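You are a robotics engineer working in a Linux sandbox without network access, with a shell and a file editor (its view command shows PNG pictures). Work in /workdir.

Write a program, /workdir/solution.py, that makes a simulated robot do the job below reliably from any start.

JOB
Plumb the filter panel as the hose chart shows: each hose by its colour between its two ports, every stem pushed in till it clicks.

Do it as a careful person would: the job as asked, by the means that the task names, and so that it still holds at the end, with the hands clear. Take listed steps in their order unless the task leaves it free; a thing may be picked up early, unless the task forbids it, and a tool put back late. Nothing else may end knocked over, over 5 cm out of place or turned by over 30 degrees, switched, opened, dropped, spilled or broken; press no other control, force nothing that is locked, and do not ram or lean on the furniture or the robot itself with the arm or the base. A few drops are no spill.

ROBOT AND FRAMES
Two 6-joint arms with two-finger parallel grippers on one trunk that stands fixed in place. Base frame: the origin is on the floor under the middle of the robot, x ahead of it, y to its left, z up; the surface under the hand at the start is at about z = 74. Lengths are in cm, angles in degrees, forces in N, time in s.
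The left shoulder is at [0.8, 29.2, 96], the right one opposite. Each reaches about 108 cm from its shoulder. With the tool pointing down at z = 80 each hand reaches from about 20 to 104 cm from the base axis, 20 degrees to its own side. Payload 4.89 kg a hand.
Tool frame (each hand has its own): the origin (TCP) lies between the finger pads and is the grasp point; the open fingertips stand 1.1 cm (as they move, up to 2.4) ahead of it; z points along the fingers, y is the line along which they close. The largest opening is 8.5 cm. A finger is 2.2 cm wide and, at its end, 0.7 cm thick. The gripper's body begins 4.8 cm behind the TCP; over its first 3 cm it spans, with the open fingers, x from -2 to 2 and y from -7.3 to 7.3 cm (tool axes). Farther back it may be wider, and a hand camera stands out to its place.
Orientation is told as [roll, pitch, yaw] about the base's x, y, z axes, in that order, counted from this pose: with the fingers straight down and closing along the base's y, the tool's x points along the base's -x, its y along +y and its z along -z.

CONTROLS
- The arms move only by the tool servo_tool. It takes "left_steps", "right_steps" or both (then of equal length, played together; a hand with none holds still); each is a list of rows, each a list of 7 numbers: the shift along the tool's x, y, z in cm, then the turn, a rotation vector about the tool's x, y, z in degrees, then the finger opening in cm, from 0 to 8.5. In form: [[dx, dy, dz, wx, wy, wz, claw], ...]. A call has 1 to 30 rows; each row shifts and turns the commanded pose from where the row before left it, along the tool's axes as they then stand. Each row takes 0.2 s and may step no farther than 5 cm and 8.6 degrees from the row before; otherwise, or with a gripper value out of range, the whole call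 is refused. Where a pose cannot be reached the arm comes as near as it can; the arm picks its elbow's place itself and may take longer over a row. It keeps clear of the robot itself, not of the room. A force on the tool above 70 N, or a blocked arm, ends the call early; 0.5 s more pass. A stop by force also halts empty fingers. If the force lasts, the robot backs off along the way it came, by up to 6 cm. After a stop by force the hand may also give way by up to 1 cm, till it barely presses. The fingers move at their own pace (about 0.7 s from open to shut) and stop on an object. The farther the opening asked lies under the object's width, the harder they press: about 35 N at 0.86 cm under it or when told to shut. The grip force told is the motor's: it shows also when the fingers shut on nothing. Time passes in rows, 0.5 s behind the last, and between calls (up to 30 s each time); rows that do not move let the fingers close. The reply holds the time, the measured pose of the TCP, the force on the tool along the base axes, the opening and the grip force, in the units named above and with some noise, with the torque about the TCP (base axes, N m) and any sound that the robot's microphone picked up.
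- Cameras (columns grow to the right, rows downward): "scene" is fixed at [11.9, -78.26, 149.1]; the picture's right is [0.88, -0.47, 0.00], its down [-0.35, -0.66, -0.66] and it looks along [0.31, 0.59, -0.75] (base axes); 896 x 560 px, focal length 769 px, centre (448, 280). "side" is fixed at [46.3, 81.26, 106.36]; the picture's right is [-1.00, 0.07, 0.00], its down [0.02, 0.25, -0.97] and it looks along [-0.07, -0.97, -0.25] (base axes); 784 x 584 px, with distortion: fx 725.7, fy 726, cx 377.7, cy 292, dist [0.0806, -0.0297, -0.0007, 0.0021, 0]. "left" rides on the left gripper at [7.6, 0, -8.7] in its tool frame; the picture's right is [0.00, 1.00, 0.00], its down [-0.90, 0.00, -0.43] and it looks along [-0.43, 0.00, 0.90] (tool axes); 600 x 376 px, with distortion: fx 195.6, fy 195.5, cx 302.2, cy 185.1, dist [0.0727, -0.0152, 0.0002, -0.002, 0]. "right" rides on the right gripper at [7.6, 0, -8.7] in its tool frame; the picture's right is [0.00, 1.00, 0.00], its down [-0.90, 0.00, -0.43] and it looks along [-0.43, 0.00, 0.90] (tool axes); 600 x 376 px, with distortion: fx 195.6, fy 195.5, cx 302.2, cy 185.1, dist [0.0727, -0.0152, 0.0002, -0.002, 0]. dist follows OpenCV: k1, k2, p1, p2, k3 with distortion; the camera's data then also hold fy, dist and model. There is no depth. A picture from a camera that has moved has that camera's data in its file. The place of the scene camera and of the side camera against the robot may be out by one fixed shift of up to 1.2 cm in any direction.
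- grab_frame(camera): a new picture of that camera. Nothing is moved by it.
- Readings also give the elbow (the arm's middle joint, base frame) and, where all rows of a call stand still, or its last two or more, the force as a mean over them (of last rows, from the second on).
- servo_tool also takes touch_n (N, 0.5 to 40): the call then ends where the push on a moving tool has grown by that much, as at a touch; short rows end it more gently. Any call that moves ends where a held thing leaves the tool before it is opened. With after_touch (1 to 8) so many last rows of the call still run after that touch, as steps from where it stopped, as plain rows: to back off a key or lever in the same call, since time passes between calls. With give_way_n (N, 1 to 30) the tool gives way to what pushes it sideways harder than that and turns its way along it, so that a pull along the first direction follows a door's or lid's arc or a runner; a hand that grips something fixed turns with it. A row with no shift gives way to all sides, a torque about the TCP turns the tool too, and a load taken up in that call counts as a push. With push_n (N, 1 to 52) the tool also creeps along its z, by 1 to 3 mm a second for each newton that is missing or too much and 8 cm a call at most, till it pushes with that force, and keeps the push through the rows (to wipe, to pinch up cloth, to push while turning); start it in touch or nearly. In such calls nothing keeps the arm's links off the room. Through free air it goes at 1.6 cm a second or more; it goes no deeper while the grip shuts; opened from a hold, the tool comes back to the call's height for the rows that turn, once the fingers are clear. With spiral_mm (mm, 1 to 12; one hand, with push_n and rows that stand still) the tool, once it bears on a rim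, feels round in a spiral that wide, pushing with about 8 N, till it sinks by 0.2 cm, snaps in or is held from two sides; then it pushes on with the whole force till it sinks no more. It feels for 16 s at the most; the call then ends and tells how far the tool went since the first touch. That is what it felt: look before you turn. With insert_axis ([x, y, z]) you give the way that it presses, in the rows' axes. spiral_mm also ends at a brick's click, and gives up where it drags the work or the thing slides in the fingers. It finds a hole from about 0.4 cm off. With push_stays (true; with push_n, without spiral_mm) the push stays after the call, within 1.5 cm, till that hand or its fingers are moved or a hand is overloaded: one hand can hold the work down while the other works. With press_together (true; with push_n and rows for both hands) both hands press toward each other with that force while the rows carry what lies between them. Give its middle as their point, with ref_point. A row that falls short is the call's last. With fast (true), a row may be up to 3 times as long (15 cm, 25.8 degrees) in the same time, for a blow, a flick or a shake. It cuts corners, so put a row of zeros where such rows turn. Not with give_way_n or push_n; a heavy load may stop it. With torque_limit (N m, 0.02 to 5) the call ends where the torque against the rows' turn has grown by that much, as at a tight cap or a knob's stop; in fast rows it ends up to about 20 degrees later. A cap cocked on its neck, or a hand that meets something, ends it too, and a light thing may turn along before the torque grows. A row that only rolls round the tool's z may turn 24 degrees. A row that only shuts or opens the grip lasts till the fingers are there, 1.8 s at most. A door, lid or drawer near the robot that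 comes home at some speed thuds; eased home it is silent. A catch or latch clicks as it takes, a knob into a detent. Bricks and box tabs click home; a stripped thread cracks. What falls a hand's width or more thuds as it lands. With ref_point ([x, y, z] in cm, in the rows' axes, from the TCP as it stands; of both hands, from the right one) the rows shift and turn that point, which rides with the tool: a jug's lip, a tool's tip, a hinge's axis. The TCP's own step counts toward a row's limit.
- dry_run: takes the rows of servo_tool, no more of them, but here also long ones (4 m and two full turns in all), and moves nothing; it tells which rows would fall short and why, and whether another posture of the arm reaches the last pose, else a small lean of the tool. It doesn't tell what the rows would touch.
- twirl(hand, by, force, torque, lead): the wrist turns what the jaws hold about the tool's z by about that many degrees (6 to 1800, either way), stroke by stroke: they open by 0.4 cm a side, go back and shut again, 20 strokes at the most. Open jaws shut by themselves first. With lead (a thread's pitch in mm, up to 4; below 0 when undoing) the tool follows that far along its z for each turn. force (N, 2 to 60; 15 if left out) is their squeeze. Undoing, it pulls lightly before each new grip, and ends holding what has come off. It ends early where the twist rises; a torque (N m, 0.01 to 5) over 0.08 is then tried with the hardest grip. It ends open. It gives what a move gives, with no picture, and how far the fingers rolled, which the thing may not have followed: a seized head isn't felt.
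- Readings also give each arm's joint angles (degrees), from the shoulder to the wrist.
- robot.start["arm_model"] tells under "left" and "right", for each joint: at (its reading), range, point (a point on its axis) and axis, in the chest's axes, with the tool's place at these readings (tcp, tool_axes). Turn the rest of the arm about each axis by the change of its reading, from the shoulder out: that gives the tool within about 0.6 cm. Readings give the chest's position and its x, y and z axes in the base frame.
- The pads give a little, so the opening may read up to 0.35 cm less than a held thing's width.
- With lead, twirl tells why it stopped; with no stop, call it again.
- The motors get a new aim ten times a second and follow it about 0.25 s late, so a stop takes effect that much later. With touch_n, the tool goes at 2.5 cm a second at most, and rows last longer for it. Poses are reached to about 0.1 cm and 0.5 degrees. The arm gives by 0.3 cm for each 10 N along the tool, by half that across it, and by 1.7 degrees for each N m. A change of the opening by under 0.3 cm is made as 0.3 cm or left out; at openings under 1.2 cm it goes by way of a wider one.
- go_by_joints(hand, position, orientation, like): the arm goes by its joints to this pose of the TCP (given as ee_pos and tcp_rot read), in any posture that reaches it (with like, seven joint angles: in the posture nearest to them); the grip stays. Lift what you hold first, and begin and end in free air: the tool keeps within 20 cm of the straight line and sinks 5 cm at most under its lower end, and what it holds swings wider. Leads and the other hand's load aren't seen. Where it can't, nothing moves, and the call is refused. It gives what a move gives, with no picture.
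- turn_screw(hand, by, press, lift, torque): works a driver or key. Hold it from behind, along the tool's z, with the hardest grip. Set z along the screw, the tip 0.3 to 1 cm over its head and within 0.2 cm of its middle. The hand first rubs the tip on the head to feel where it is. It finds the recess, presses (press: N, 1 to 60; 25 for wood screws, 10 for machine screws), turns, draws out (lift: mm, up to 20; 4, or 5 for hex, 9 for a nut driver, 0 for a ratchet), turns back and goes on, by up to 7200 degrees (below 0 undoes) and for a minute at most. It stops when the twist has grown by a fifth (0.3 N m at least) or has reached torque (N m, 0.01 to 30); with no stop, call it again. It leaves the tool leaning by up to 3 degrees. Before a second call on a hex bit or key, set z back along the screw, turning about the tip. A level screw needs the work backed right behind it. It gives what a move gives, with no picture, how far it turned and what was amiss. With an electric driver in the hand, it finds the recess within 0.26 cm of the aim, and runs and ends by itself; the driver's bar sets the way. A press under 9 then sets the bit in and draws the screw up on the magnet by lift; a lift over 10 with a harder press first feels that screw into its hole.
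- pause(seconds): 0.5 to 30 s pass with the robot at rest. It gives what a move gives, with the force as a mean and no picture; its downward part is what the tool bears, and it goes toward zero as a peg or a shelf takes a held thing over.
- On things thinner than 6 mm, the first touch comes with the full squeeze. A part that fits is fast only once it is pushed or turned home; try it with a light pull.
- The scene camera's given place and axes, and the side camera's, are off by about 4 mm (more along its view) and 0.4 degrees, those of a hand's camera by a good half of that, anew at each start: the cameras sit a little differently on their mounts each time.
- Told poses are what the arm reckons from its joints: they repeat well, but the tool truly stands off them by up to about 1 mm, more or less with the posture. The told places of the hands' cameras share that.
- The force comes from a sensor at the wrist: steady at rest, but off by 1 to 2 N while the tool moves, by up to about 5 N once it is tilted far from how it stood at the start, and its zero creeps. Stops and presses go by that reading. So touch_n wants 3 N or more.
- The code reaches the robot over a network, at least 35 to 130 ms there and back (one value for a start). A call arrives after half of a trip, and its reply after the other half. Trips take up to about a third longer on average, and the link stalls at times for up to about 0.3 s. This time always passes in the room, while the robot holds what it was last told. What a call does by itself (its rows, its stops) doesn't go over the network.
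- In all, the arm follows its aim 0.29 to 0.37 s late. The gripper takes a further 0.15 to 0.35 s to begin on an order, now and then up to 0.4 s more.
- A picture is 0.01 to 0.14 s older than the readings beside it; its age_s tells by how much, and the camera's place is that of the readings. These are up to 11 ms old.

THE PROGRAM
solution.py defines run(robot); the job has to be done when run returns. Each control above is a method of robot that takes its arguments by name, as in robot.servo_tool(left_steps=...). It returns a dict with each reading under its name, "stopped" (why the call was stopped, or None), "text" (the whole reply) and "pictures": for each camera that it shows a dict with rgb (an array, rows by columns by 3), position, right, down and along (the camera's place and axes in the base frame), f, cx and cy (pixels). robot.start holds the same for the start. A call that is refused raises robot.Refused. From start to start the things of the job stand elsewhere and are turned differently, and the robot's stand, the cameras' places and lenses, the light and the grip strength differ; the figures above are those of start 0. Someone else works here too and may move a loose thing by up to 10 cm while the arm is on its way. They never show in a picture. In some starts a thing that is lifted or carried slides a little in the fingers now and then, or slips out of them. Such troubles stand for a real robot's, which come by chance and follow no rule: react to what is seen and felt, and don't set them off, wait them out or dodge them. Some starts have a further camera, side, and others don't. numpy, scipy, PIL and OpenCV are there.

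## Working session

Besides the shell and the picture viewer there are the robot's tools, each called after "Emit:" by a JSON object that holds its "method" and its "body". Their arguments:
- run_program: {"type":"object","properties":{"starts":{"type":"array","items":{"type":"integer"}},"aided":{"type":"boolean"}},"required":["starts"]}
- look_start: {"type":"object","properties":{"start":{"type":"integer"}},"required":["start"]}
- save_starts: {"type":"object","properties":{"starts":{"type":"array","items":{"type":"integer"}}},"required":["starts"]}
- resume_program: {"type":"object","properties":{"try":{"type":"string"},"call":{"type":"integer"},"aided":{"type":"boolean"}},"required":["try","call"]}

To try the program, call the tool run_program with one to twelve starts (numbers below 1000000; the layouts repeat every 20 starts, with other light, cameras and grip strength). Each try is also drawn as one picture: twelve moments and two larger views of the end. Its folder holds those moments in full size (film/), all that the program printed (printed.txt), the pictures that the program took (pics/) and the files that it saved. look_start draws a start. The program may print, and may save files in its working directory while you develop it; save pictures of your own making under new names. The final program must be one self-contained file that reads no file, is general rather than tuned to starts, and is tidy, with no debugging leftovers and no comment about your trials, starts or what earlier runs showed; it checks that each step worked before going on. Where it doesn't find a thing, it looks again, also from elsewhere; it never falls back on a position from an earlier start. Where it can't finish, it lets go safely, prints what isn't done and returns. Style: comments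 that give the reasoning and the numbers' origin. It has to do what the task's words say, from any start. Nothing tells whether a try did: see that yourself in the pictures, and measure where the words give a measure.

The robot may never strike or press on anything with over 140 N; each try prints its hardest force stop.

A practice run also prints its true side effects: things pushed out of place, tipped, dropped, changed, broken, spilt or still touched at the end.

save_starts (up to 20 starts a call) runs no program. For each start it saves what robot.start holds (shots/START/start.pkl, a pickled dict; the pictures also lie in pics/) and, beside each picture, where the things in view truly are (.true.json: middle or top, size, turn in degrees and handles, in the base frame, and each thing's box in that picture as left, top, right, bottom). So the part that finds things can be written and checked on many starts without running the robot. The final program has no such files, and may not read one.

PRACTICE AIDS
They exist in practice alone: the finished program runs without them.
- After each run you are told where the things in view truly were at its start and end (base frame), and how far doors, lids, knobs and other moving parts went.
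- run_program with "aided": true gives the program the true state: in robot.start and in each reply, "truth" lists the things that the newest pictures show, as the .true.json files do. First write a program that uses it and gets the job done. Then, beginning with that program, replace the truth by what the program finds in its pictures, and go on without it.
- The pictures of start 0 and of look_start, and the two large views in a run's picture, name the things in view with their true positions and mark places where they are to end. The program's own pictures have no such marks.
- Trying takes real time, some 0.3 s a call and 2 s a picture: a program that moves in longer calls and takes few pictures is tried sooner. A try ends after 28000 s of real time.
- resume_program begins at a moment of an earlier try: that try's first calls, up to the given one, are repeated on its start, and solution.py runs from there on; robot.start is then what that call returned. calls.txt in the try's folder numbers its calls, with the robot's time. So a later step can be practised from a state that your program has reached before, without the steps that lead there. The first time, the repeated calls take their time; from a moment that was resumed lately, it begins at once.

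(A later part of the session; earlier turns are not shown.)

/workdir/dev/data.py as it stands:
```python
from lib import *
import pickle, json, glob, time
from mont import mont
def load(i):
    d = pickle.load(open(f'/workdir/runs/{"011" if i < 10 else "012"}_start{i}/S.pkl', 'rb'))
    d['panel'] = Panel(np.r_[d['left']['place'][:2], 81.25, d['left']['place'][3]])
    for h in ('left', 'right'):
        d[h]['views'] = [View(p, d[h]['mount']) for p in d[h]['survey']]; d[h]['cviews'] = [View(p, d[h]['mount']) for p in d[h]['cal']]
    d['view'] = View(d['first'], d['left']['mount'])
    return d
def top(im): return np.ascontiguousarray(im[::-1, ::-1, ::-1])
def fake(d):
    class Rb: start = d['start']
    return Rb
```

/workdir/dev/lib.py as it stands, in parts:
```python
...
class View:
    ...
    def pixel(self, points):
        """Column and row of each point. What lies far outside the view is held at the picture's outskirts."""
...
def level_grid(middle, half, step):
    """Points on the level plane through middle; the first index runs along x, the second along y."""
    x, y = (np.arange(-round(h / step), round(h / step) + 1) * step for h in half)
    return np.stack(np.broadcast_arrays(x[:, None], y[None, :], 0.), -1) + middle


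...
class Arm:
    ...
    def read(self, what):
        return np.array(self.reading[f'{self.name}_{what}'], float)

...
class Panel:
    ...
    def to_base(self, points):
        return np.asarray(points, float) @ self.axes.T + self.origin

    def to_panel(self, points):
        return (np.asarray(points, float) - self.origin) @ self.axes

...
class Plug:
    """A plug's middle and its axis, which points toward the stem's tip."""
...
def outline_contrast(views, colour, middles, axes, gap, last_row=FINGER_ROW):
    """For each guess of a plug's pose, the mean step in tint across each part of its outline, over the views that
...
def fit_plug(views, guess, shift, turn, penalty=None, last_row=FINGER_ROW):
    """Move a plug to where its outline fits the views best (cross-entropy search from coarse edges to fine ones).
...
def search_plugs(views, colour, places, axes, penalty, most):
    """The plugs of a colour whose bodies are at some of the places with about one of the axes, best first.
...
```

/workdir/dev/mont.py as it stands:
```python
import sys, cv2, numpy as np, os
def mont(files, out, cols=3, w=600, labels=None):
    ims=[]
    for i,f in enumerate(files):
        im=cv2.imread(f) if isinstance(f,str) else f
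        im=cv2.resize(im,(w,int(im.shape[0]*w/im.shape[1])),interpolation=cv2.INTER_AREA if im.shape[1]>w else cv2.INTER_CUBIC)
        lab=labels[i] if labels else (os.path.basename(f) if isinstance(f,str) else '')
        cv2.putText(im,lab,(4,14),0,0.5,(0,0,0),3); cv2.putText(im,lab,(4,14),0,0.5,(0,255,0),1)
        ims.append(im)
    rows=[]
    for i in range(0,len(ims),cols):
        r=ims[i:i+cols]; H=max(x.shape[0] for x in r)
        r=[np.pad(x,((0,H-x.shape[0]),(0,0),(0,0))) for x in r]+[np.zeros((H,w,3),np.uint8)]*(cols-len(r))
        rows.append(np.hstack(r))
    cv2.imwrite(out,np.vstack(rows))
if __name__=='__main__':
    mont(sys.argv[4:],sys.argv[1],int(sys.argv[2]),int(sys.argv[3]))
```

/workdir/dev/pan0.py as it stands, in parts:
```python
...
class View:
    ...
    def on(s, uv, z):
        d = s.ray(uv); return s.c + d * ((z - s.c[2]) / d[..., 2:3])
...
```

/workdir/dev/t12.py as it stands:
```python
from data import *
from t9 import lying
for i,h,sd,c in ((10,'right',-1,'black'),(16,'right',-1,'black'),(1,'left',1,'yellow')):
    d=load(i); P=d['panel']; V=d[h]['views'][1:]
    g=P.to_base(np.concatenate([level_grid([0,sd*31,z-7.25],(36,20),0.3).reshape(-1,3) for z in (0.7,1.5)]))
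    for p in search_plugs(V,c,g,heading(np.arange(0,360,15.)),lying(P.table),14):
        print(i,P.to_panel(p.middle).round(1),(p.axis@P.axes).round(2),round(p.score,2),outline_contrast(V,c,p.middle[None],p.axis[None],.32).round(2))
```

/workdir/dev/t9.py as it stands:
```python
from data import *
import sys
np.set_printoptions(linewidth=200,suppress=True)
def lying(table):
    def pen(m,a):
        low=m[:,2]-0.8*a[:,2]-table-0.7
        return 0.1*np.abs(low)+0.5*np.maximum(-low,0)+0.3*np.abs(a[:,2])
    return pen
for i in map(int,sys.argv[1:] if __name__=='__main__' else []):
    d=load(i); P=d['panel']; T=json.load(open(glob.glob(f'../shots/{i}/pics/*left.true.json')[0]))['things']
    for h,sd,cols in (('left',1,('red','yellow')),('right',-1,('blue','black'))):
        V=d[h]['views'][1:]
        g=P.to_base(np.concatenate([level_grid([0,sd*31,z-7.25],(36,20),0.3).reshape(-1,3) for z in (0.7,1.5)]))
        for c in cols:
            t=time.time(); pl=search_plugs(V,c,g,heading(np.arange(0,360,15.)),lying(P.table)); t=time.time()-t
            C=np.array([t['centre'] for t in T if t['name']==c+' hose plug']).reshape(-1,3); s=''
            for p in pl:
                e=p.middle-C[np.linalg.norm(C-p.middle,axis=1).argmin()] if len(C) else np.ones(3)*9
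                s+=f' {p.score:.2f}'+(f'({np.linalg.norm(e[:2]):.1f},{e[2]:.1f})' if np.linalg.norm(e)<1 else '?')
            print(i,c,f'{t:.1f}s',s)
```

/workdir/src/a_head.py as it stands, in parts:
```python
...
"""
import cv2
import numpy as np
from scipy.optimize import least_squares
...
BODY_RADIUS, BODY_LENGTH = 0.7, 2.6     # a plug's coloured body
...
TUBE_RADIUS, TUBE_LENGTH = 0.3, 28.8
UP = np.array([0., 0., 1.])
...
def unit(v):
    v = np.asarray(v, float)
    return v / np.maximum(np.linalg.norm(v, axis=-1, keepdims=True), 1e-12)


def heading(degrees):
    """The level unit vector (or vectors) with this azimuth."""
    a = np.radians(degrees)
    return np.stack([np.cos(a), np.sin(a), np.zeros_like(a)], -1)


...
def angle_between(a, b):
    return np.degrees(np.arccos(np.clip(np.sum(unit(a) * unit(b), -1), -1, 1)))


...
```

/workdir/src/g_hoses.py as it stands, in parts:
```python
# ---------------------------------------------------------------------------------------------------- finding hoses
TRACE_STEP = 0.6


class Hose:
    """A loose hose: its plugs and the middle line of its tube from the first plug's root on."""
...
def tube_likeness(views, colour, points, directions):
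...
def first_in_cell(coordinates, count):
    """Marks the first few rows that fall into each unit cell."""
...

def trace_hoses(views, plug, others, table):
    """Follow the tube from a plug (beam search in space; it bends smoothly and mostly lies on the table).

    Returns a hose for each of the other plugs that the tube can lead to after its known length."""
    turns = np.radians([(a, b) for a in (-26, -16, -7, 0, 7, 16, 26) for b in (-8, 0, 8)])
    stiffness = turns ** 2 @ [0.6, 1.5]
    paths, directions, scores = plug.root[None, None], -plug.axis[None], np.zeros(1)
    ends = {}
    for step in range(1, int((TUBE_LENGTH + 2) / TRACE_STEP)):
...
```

View /workdir/v/a.png

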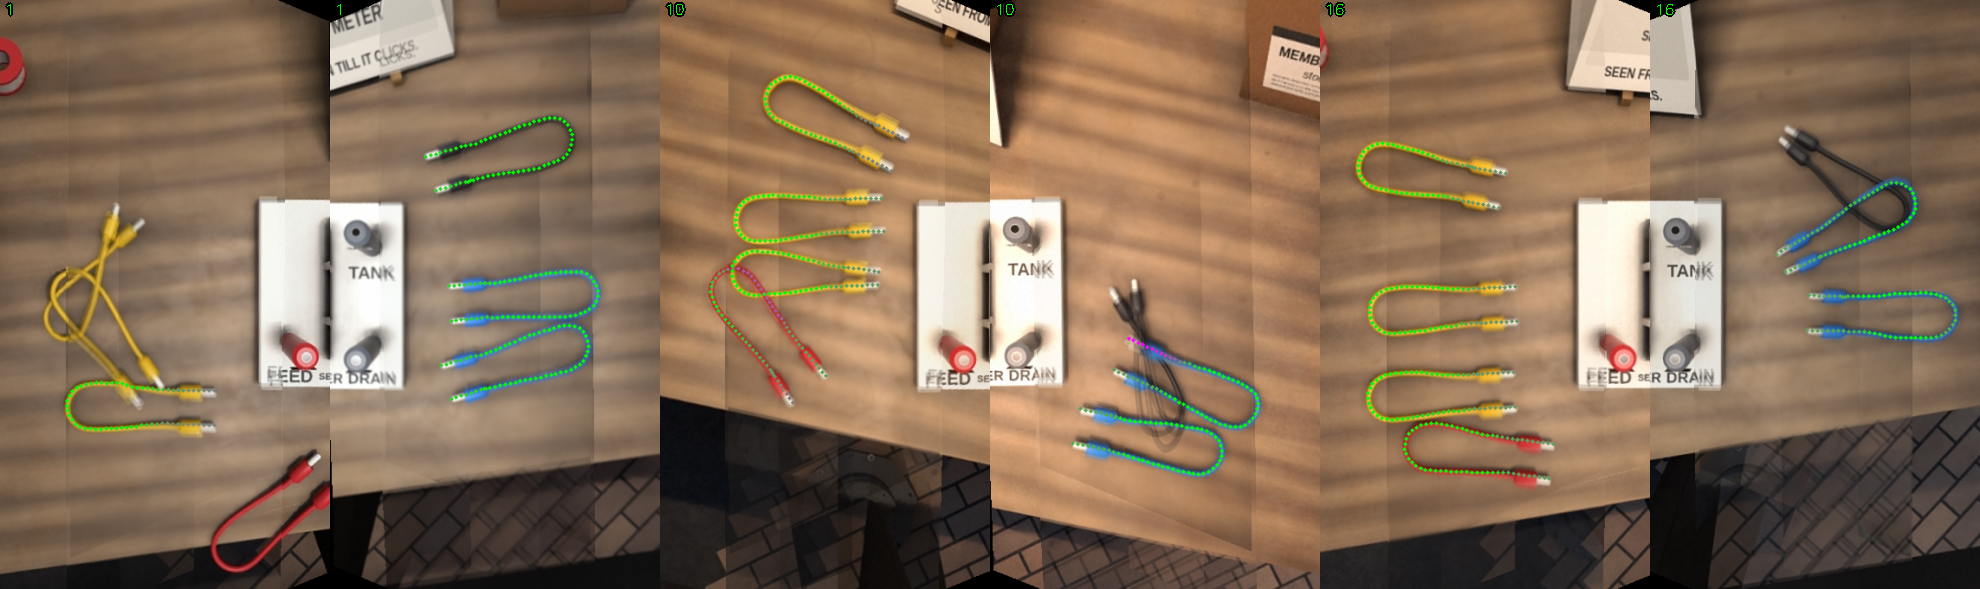

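```bash
cd /workdir; python3 - <<'EOF'
s=open('/workdir/src/g_hoses.py').read()
a=s.index("def trace_hoses(")
s=s[:a]+'''def trace_half(views, plug, table):
    """Follow the tube from a plug to the hose's middle (beam search in space; it bends smoothly and lies low).

    Returns the likely paths, their last directions and their mean scores."""
    turns = np.radians([(a, b) for a in (-26, -16, -7, 0, 7, 16, 26) for b in (-9, 0, 9)])
    stiffness = turns ** 2 @ [0.8, 1.5]
    paths, directions, scores = plug.root[None, None], -plug.axis[None], np.zeros(1)
    for _ in range(HALF_STEPS):
        left = unit(np.cross(UP, directions))
        directions = unit(directions[:, None] + turns[:, :1] * left[:, None]
                          + turns[:, 1:] * np.cross(directions, left)[:, None]).reshape(-1, 3)
        points = np.repeat(paths[:, -1], len(turns), 0) + TRACE_STEP * directions
        height = points[:, 2] - table - TUBE_RADIUS
        scores = ((scores[:, None] - stiffness).ravel() + tube_likeness(views, plug.colour, points, directions)
                  - 0.02 * np.clip(height, 0, 2) - np.maximum(-height, 0))
        kept = np.argsort(-scores)[:np.sum(scores > scores.max() - 5)]
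        kept = kept[first_in_cell(np.c_[points / 0.35, directions / 0.25][kept], 1)]
        kept = kept[first_in_cell(np.c_[points / 2, directions][kept], 15)][:300]     # one branch must not crowd others out
        paths = np.concatenate([paths[kept // len(turns)], points[kept, None]], 1)
        directions, scores = directions[kept], scores[kept]
    return paths, directions, scores / HALF_STEPS


def search_hoses(views, colour, places, table):
    """The hoses of one colour that lie at some of the places: pairs of plugs whose traces meet head on."""
    def unrest(middles, axes):          # most plugs lie flat on the table, and none lies under it
        height = middles[:, 2] - 0.8 * axes[:, 2] - table - BODY_RADIUS
        return 0.1 * np.abs(height) + 0.5 * np.maximum(-height, 0) + 0.3 * np.abs(axes[:, 2])

    plugs = [plug for plug in search_plugs(views, colour, places, heading(np.arange(0., 360, 15)), unrest, 12) if plug.score > 0.5]
    halves = [(plug, *trace_half(views, plug, table)) for plug in plugs]
    traced = []
    for (plug, paths, directions, scores), (other, others, backward, other_scores) in combinations(halves, 2):
        miss = np.linalg.norm(paths[:, None, -1] - others[:, -1], axis=-1) + angle_between(directions[:, None], -backward) / 60
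        rating = np.where(miss < 1.6, (scores[:, None] + other_scores) / 2 - 0.1 * miss, 0)
        i, j = np.unravel_index(rating.argmax(), rating.shape)
        if rating[i, j] > 0.3:
            traced.append(Hose([plug, other], np.vstack([paths[i, :-1], (paths[i, -1] + others[j, -1]) / 2, others[j, -2::-1]]), rating[i, j]))
    hoses = []
    for hose in sorted(traced, key=lambda hose: -hose.score - 0.3 * min(plug.score for plug in hose.plugs)):
        if not any(plug in other.plugs for other in hoses for plug in hose.plugs):
            hoses.append(hose)
    return hoses

'''
s=s.replace("TRACE_STEP = 0.6\n","HALF_STEPS = 24\nTRACE_STEP = TUBE_LENGTH / 2 / HALF_STEPS\n")
open('/workdir/src/g_hoses.py','w').write(s)
s=open('/workdir/src/a_head.py').read()
s=s.replace('import cv2\n','from itertools import combinations\n\nimport cv2\n')
open('/workdir/src/a_head.py','w').write(s)
EOF
./build.sh dev/collect.py; cd dev; sed -i 's/lying(P.table))/lying(P.table),12)/' t9.py; python3 t12.py | awk '$0~/\] (0\.[5-9]|1\.)[0-9]* \[\[/';  python3 t10.py 1 10 16 5 18 4
```

```text
687 solution.py
10 [ -1.2 -28.   -6.4] [0.83 0.54 0.15] 0.8 [[0.7  0.86 0.4  1.16 1.25]]
10 [  2.6 -12.5  -6.5] [ 0.99  0.15 -0.  ] 0.53 [[0.84 0.36 1.28 0.4  0.68]]
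10 [  7.7 -12.4  -6.5] [0.99 0.13 0.  ] 0.5 [[ 0.53  0.43  1.15 -0.    1.36]]
10 [ -0.3 -30.1  -6.5] [ 0.38 -0.92  0.  ] 0.5 [[ 0.51  0.95  0.38 -0.01  0.61]]
16 [ 18.  -30.4  -6.5] [0.53 0.85 0.02] 0.81 [[0.7  0.9  0.56 1.18 0.98]]
16 [ 16.5 -29.5  -6.5] [0.66 0.75 0.  ] 0.61 [[0.36 0.79 0.66 1.25 1.18]]
16 [ -8.8 -15.4  -6.6] [ 0.17  0.98 -0.11] 0.58 [[0.57 0.57 0.81 0.27 1.52]]
16 [  2.7 -16.   -6.2] [-0.04  0.96  0.28] 0.56 [[0.65 0.66 0.33 0.1  0.79]]
16 [ 20.5 -14.8  -6.4] [ 0.34 -0.94 -0.01] 0.5 [[0.71 0.22 0.48 0.69 2.44]]
1 [-9.  33.5 -6.6] [-0.82 -0.58 -0.01] 1.1 [[1.11 0.82 0.91 1.59 0.95]]
1 [-11.1  28.3  -6.4] [-0.02 -1.    0.02] 1.09 [[1.1  0.91 1.01 1.17 1.28]]
1 [-15.1  28.4  -6.4] [-0.03 -1.    0.01] 1.08 [[1.1  0.89 0.97 1.15 1.37]]
1 [ 7.1 36.  -6.5] [ 0.67 -0.74  0.  ] 0.92 [[0.88 0.79 0.43 1.3  1.07]]
1 [-10.8  36.1  -6. ] [-0.78 -0.63  0.  ] 0.9 [[0.91 0.71 0.87 1.12 0.76]]
1 [ 8.3 38.  -6.3] [ 0.95 -0.3  -0.05] 0.87 [[0.81 0.72 0.54 1.22 1.41]]
1  | red 0.9s  | yellow 1.7s [0.79 1.08 L28.8 179] [0.78 0.90 L28.8 184]
1  | blue 1.3s [0.92 1.15 L28.8 -179] [0.88 1.16 L28.8 -180] | black 1.6s [0.61 0.87 L28.8 179]
10  | red 0.8s [0.91 1.05 L28.8 -175] | yellow 1.6s [0.71 0.98 L28.8 180] [0.67 0.91 L28.8 180] [0.59 0.85 L28.8 -190]
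10  | blue 1.1s [0.88 1.16 L28.8 179] [0.88 1.02 L28.8 179] | black 0.9s 
16  | red 1.1s [0.92 1.09 L28.8 -179] | yellow 1.7s [0.73 0.96 L28.8 180] [0.71 0.95 L28.8 -179] [0.71 0.94 L28.8 -180]
16  | blue 1.0s [0.96 1.23 L28.8 179] [0.91 1.24 L28.8 187] | black 1.2s [0.66 0.61 L28.8 -189]
5  | red 1.0s [0.94 1.07 L28.8 -180] | yellow 1.7s [0.74 0.99 L28.8 180] [0.73 0.97 L28.8 180] [0.70 0.68 L28.8 -192]
5  | blue 1.2s [0.95 1.15 L28.8 180] [0.93 1.09 L28.8 179] | black 0.9s [0.73 0.95 L28.8 -179]
18  | red 0.9s [0.83 1.10 L28.8 -178] | yellow 1.7s [0.76 0.96 L28.8 187] [0.74 0.94 L28.8 -179] [0.72 0.96 L28.8 180]
18  | blue 1.5s [0.95 1.10 L28.8 -181] [0.86 1.13 L28.8 179] | black 1.2s [0.70 0.84 L28.8 172]
4  | red 1.1s [0.95 1.05 L28.8 -183] | yellow 1.9s [0.89 1.12 L28.8 -153] [0.84 0.79 L28.8 -187] [0.81 0.77 L28.8 148]
4  | blue 1.4s [0.94 1.15 L28.8 186] [0.93 1.00 L28.8 183] | black 0.9s [0.65 0.86 L28.8 -180]
```

```bash
cd /workdir/dev; cat > t13.py <<'EOF'
from data import *
from t9 import lying
ims=[]
for i,h,sd,c,box in ((10,'right',-1,'black',(-6,-30)),(1,'left',1,'yellow',(2,39))):
    d=load(i); P=d['panel']; V=d[h]['views'][1:]
    g=P.to_base(np.concatenate([level_grid([0,sd*31,z-7.25],(36,20),0.3).reshape(-1,3) for z in (0.7,1.5)]))
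    pl=[p for p in search_plugs(V,c,g,heading(np.arange(0,360,15.)),lying(P.table),14) if np.linalg.norm(P.to_panel(p.middle)[:2]-box)<9]
    if i==10:
        p=fit_plug(V,Plug(c,P.to_base([-1.2,-29.8,-6]),P.axes@[1,0.1,0]),0.6,12); print(P.to_panel(p.middle),p.axis@P.axes,p.score,outline_contrast(V,c,p.middle[None],p.axis[None],.32).round(2)); pl.append(p)
    tr=[trace_half(V,p,P.table) for p in pl]
    for v in V:
        m=v.pixel(P.to_base([*box,-7])); im=cv2.resize(cv2.getRectSubPix(v.rgb,(170,150),tuple(map(float,m))),None,fx=3,fy=3,interpolation=cv2.INTER_CUBIC)[...,::-1].copy()
        for k,(p,(paths,dr,sc)) in enumerate(zip(pl,tr)):
            col=[(0,255,0),(255,0,255),(255,255,0),(0,0,255),(255,255,255)][k%5]
            for q in np.vstack([p.tip,paths[0],paths[:,-1]]): cv2.circle(im,tuple(((v.pixel(q)-m+(85,75))*3).astype(int)),1,col,-1)
        ims.append(im)
    print([(len(t[0]),t[2][0].round(2),(t[0][0][::4,2]-74).round(1)) for t in tr])
mont(ims,'../v/b.png',4,490)
EOF
python3 t13.py
```

```text
[ -2.47843606 -29.93175553  -6.14200266] [ 0.98380184  0.16101236 -0.07879693] 0.4026010239124298 [[0.65 0.2  0.61 0.74 0.69]]
[(300, np.float64(0.72), array([0.5, 1.1, 2.6, 3.7, 4. , 4.2, 3.5])), (300, np.float64(0.36), array([0.8, 1.1, 1.5, 1.3, 0.9, 0.6, 0.3])), (300, np.float64(0.79), array([1.3, 2.2, 3.2, 4. , 4.1, 3.1, 1.1]))]
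[(300, np.float64(0.78), array([0.8, 0.7, 0.6, 1.7, 3.3, 5.2, 7.5])), (300, np.float64(0.79), array([1.1, 0.6, 0.5, 1.2, 3. , 4.9, 7.3])), (300, np.float64(0.78), array([0.7, 0.8, 0.5, 0.4, 0.4, 0.4, 0.4])), (300, np.float64(0.82), array([0.8, 1. , 1. , 0.7, 0.5, 0.5, 0.5])), (300, np.float64(0.81), array([0.7, 0.4, 0.3, 0.4, 0.4, 0.5, 0.5])), (300, np.float64(0.76), array([0.7, 1. , 0.6, 0.4, 0.5, 0.6, 0.7]))]
```

View /workdir/v/b.png

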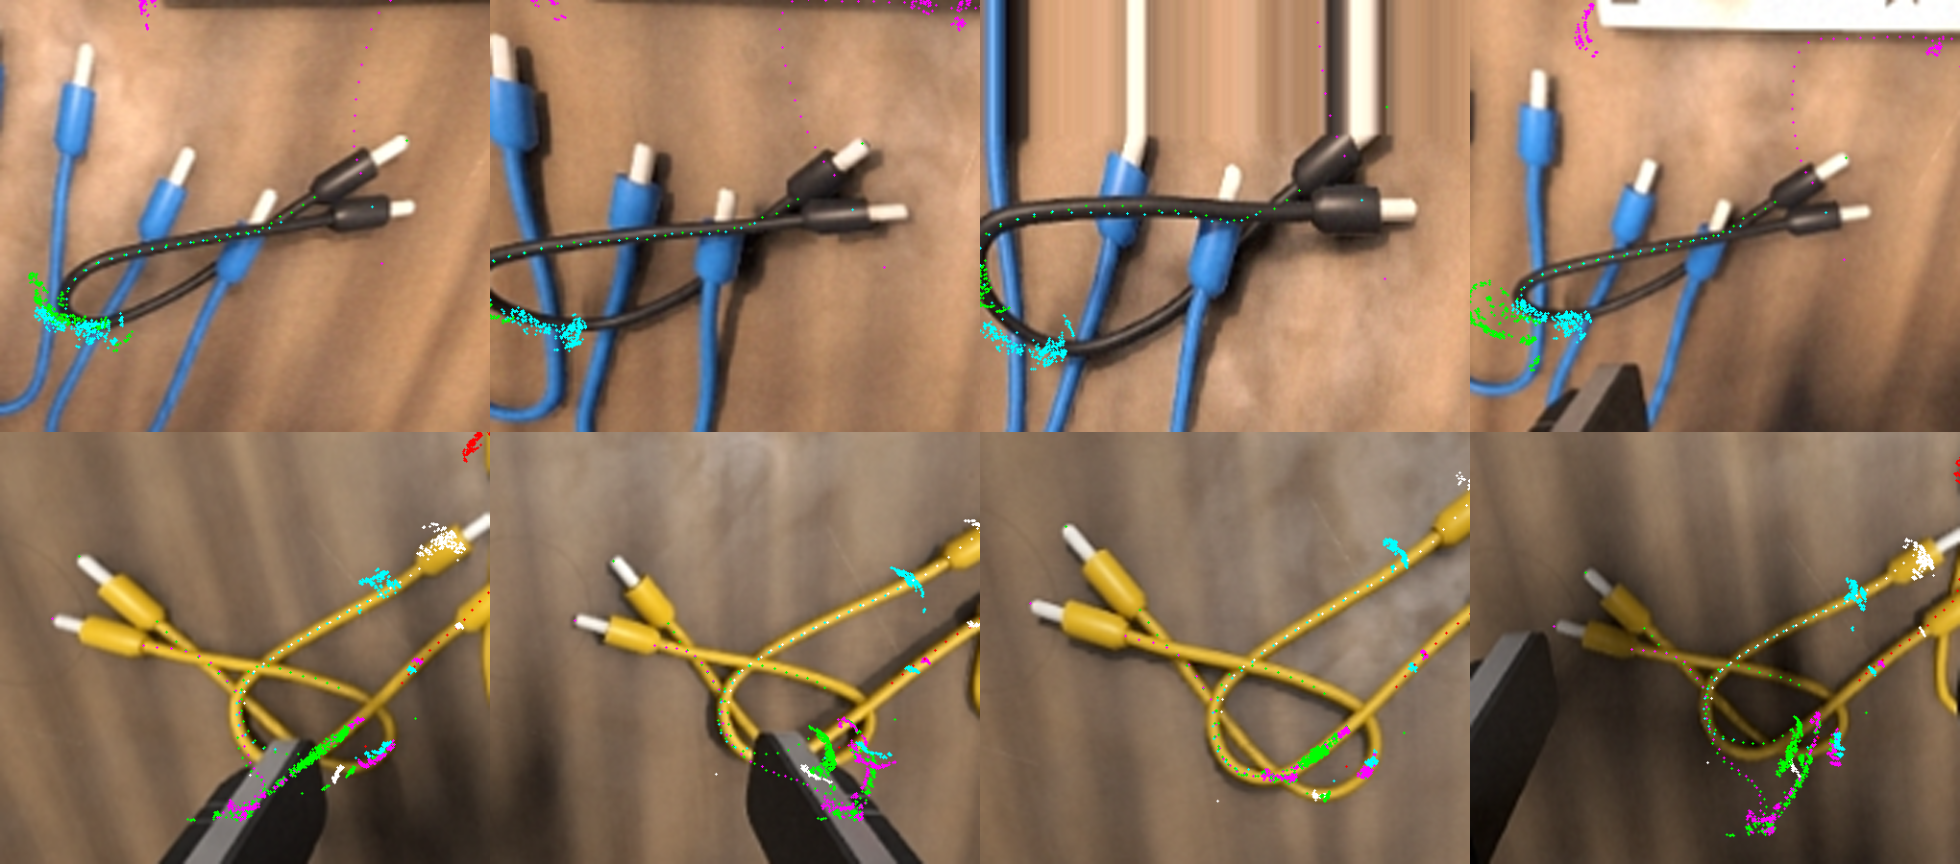

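```bash
cd /workdir && ls && cat build.sh && wc -l src/*.py && cat src/a_head.py src/b_view.py
```

```text
__pycache__
build.sh
dev
pics
runs
shots
solution.py
src
start0
v
#!/bin/bash
# build.sh [extra files]: library (+ main unless extra files are given) -> solution.py
cd /workdir
cat src/[a-y]_*.py > dev/lib.py
if [ $# -gt 0 ]; then cat dev/lib.py "$@" > solution.py; else cat dev/lib.py src/z_*.py > solution.py; fi
python3 -m py_compile solution.py && wc -l solution.py
  101 src/a_head.py
   77 src/b_view.py
  116 src/c_arm.py
   93 src/d_panel.py
   79 src/e_room.py
  109 src/f_plugs.py
   82 src/g_hoses.py
  657 total
"""Plumb the filter panel as its hose chart shows.

Each hose is a springy U with a plug at both ends. One plug is taken off the table and clicked into its port. The
other one then hangs beside it; it is found by the hand camera, taken, and clicked into the second port.
Lengths are in cm, angles in degrees, forces in N, all in the robot's base frame unless a comment says otherwise.
"""
from itertools import combinations

import cv2
import numpy as np
from scipy.optimize import least_squares
from scipy.spatial import cKDTree
from scipy.spatial.transform import Rotation

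# ---------------------------------------------------------------------------------------------------- the equipment
# Panel frame: origin between the pump's ports at the height of the port tops, x toward the chart, y to the left.
# The sizes of the panel and the hoses are measured in calibrated hand-camera pictures.
PORTS = {'FEED': (-5.6, 18), 'SEDIMENT IN': (5.6, 12), 'SEDIMENT OUT': (-5.6, 12), 'CARBON IN': (5.6, 6),
         'CARBON OUT': (-5.6, 6), 'PUMP IN': (5.6, 0), 'PUMP OUT': (-5.6, 0), 'MEMBRANE IN': (5.6, -6),
         'PURE': (0, -6), 'WASTE': (-5.6, -6), 'METER IN': (5.6, -12), 'METER OUT': (-5.6, -12),
         'TANK': (5.6, -18), 'DRAIN': (-5.6, -18)}
PORT_GRID = np.array([(x, y, 0) for x, y in PORTS.values()], float)
PORT_HEIGHT = 7.25                      # port tops above the table
PLATE = (10.5, 21.6, 1.0)               # half depth, half width and thickness of the base plate
NOMINAL_TABLE = 74.0                    # from the robot's description; the panel's measured height replaces it

BODY_RADIUS, BODY_LENGTH = 0.7, 2.6     # a plug's coloured body
STEM_RADIUS, STEM_LENGTH = 0.32, 1.6    # its white stem, which goes into the port up to the body
PLUG_LENGTH = BODY_LENGTH + STEM_LENGTH
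TUBE_RADIUS, TUBE_LENGTH = 0.3, 28.8

UP = np.array([0., 0., 1.])


class Trouble(Exception):
    """A step did not work out; the text says how."""


# ---------------------------------------------------------------------------------------------------------- geometry
FINGERS_DOWN = np.diag([-1., 1., -1.])


def unit(v):
    v = np.asarray(v, float)
    return v / np.maximum(np.linalg.norm(v, axis=-1, keepdims=True), 1e-12)


def heading(degrees):
    """The level unit vector (or vectors) with this azimuth."""
    a = np.radians(degrees)
    return np.stack([np.cos(a), np.sin(a), np.zeros_like(a)], -1)


def azimuth(v):
    v = np.asarray(v)
    return np.degrees(np.arctan2(v[..., 1], v[..., 0]))


def wrapped(degrees):
    return (np.asarray(degrees) + 180) % 360 - 180


def angle_between(a, b):
    return np.degrees(np.arccos(np.clip(np.sum(unit(a) * unit(b), -1), -1, 1)))


def about_z(degrees):
    return Rotation.from_euler('z', degrees, degrees=True).as_matrix()


def tool_axes(angles):
    """Roll, pitch and yaw as the robot tells them -> matrix whose columns are the tool's axes."""
    return Rotation.from_euler('xyz', angles, degrees=True).as_matrix() @ FINGERS_DOWN


def tool_angles(axes):
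    return Rotation.from_matrix(axes @ FINGERS_DOWN).as_euler('xyz', degrees=True)


def pose_with(point, at, angles):
    """The pose (x, y, z, roll, pitch, yaw) in which this point of the tool frame lies at the given place."""
    return np.r_[at - tool_axes(angles) @ point, angles]


def point_of(pose, point):
    return pose[:3] + np.asarray(point) @ tool_axes(pose[3:]).T


def shifted(pose, by):
    return pose + np.r_[by, 0, 0, 0]


def segment_distance(points, a, b):
    along = np.clip((points - a) @ (b - a) / np.sum((b - a) ** 2), 0, 1)
    return np.linalg.norm(points - a - along[..., None] * (b - a), axis=-1)


def box_distance(points, low, high):
    gap = np.maximum(np.asarray(low) - points, points - np.asarray(high))
    return np.linalg.norm(np.maximum(gap, 0), axis=-1) + np.minimum(gap.max(-1), 0)


# ----------------------------------------------------------------------------------------------------------- cameras
CAMERA = np.array([7.6, 0., -8.7])      # the hand camera's place in the tool frame
FINGER_ROW = 210                        # the fingers never reach above this row of its picture


class View:
    """One picture with its camera. mount corrects the told place: a shift and a turn in the camera's own axes."""

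    def __init__(self, picture, mount=np.zeros(6)):
        self.picture, self.rgb = picture, picture['rgb']
        u, _, vt = np.linalg.svd(np.array([picture['right'], picture['down'], picture['along']], float))
        self.centre = np.array(picture['position'], float) + mount[:3] @ u @ vt
        self.axes = Rotation.from_rotvec(mount[3:]).as_matrix() @ u @ vt
        self.focal = np.array([picture['f'], picture.get('fy', picture['f'])], float)
        self.middle = np.array([picture['cx'], picture['cy']], float)
        self.distortion = np.array(picture.get('dist', np.zeros(5)), float)
        self.maps = {}

    def tint(self, colour):
        """How strongly each pixel shows the colour, scaled so that a hose or stem stands about 1 above the table.

        The hues are differences of channels over the brightest one, which neither shade nor exposure changes much."""
        if colour not in self.maps:
            r, g, b = self.rgb.astype(np.float32).transpose(2, 0, 1)
            top = np.maximum(np.maximum(r, g), b) + 25
            self.maps[colour] = {
                'red': lambda: np.clip((r - g - np.abs(g - b)) / top / 0.5, 0, 1.2),
                'yellow': lambda: np.clip((np.minimum(r, g) - b - np.abs(r - g) / 2) / top / 0.35, 0.1, 1.3),
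                'blue': lambda: np.clip((b - r) / top / 0.6, -0.25, 1.2),
                'black': lambda: -np.log(top) / 0.75,
                'white': lambda: np.log(np.minimum(np.minimum(r, g), b) + 25) / 0.7}[colour]()
        return self.maps[colour]

    def streaks(self, colour):
        """The tint above that of the surroundings, for things up to about 3 cm wide."""
        if ('streaks', colour) not in self.maps:
            tint = cv2.GaussianBlur(self.tint(colour), (0, 0), 0.7)
            self.maps['streaks', colour] = cv2.morphologyEx(tint, cv2.MORPH_TOPHAT, np.ones((19, 19)))
        return self.maps['streaks', colour]

    def shows(self, points, last_row=FINGER_ROW):
        """Whether the points lie in the picture, above the fingers."""
        column, row = np.moveaxis(self.pixel(points), -1, 0)
        return (column > 5) & (column < self.rgb.shape[1] - 6) & (row > 5) & (row < last_row)

    def pixel(self, points):
        """Column and row of each point. What lies far outside the view is held at the picture's outskirts."""
        q = (np.asarray(points, float) - self.centre) @ self.axes.T
        depth = np.maximum(q[..., 2], 1e-3)
        x, y = np.clip(q[..., 0] / depth, -1.8, 1.8), np.clip(q[..., 1] / depth, -1.2, 1.2)
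        k1, k2, p1, p2, k3 = self.distortion
        r2 = x * x + y * y
        gain = 1 + r2 * (k1 + r2 * (k2 + r2 * k3))
        return np.stack([x * gain + 2 * p1 * x * y + p2 * (r2 + 2 * x * x),
                         y * gain + 2 * p2 * x * y + p1 * (r2 + 2 * y * y)], -1) * self.focal + self.middle

    def sample(self, image, points):
        """The image's values where the points appear."""
        pixels = self.pixel(points).astype(np.float32)
        flat = np.pad(pixels.reshape(-1, 2), ((0, -pixels[..., 0].size % 1024), (0, 0))).reshape(-1, 1024, 2)
        values = cv2.remap(image, flat, None, cv2.INTER_LINEAR, borderMode=cv2.BORDER_REPLICATE)
        return values.reshape(-1, *image.shape[2:])[:pixels[..., 0].size].reshape(pixels.shape[:-1] + image.shape[2:])


def level_grid(middle, half, step):
    """Points on the level plane through middle; the first index runs along x, the second along y."""
    x, y = (np.arange(-round(h / step), round(h / step) + 1) * step for h in half)
    return np.stack(np.broadcast_arrays(x[:, None], y[None, :], 0.), -1) + middle


def camera_pose(target, distance, pitch, yaw):
    """The hand pose that shows the target from this distance, 18 degrees above the picture's middle.

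    That is the middle of the part of the picture that the fingers leave free."""
    return pose_with(CAMERA + distance * np.array([-0.13, 0., 0.99]), target, [0., pitch, yaw])
```

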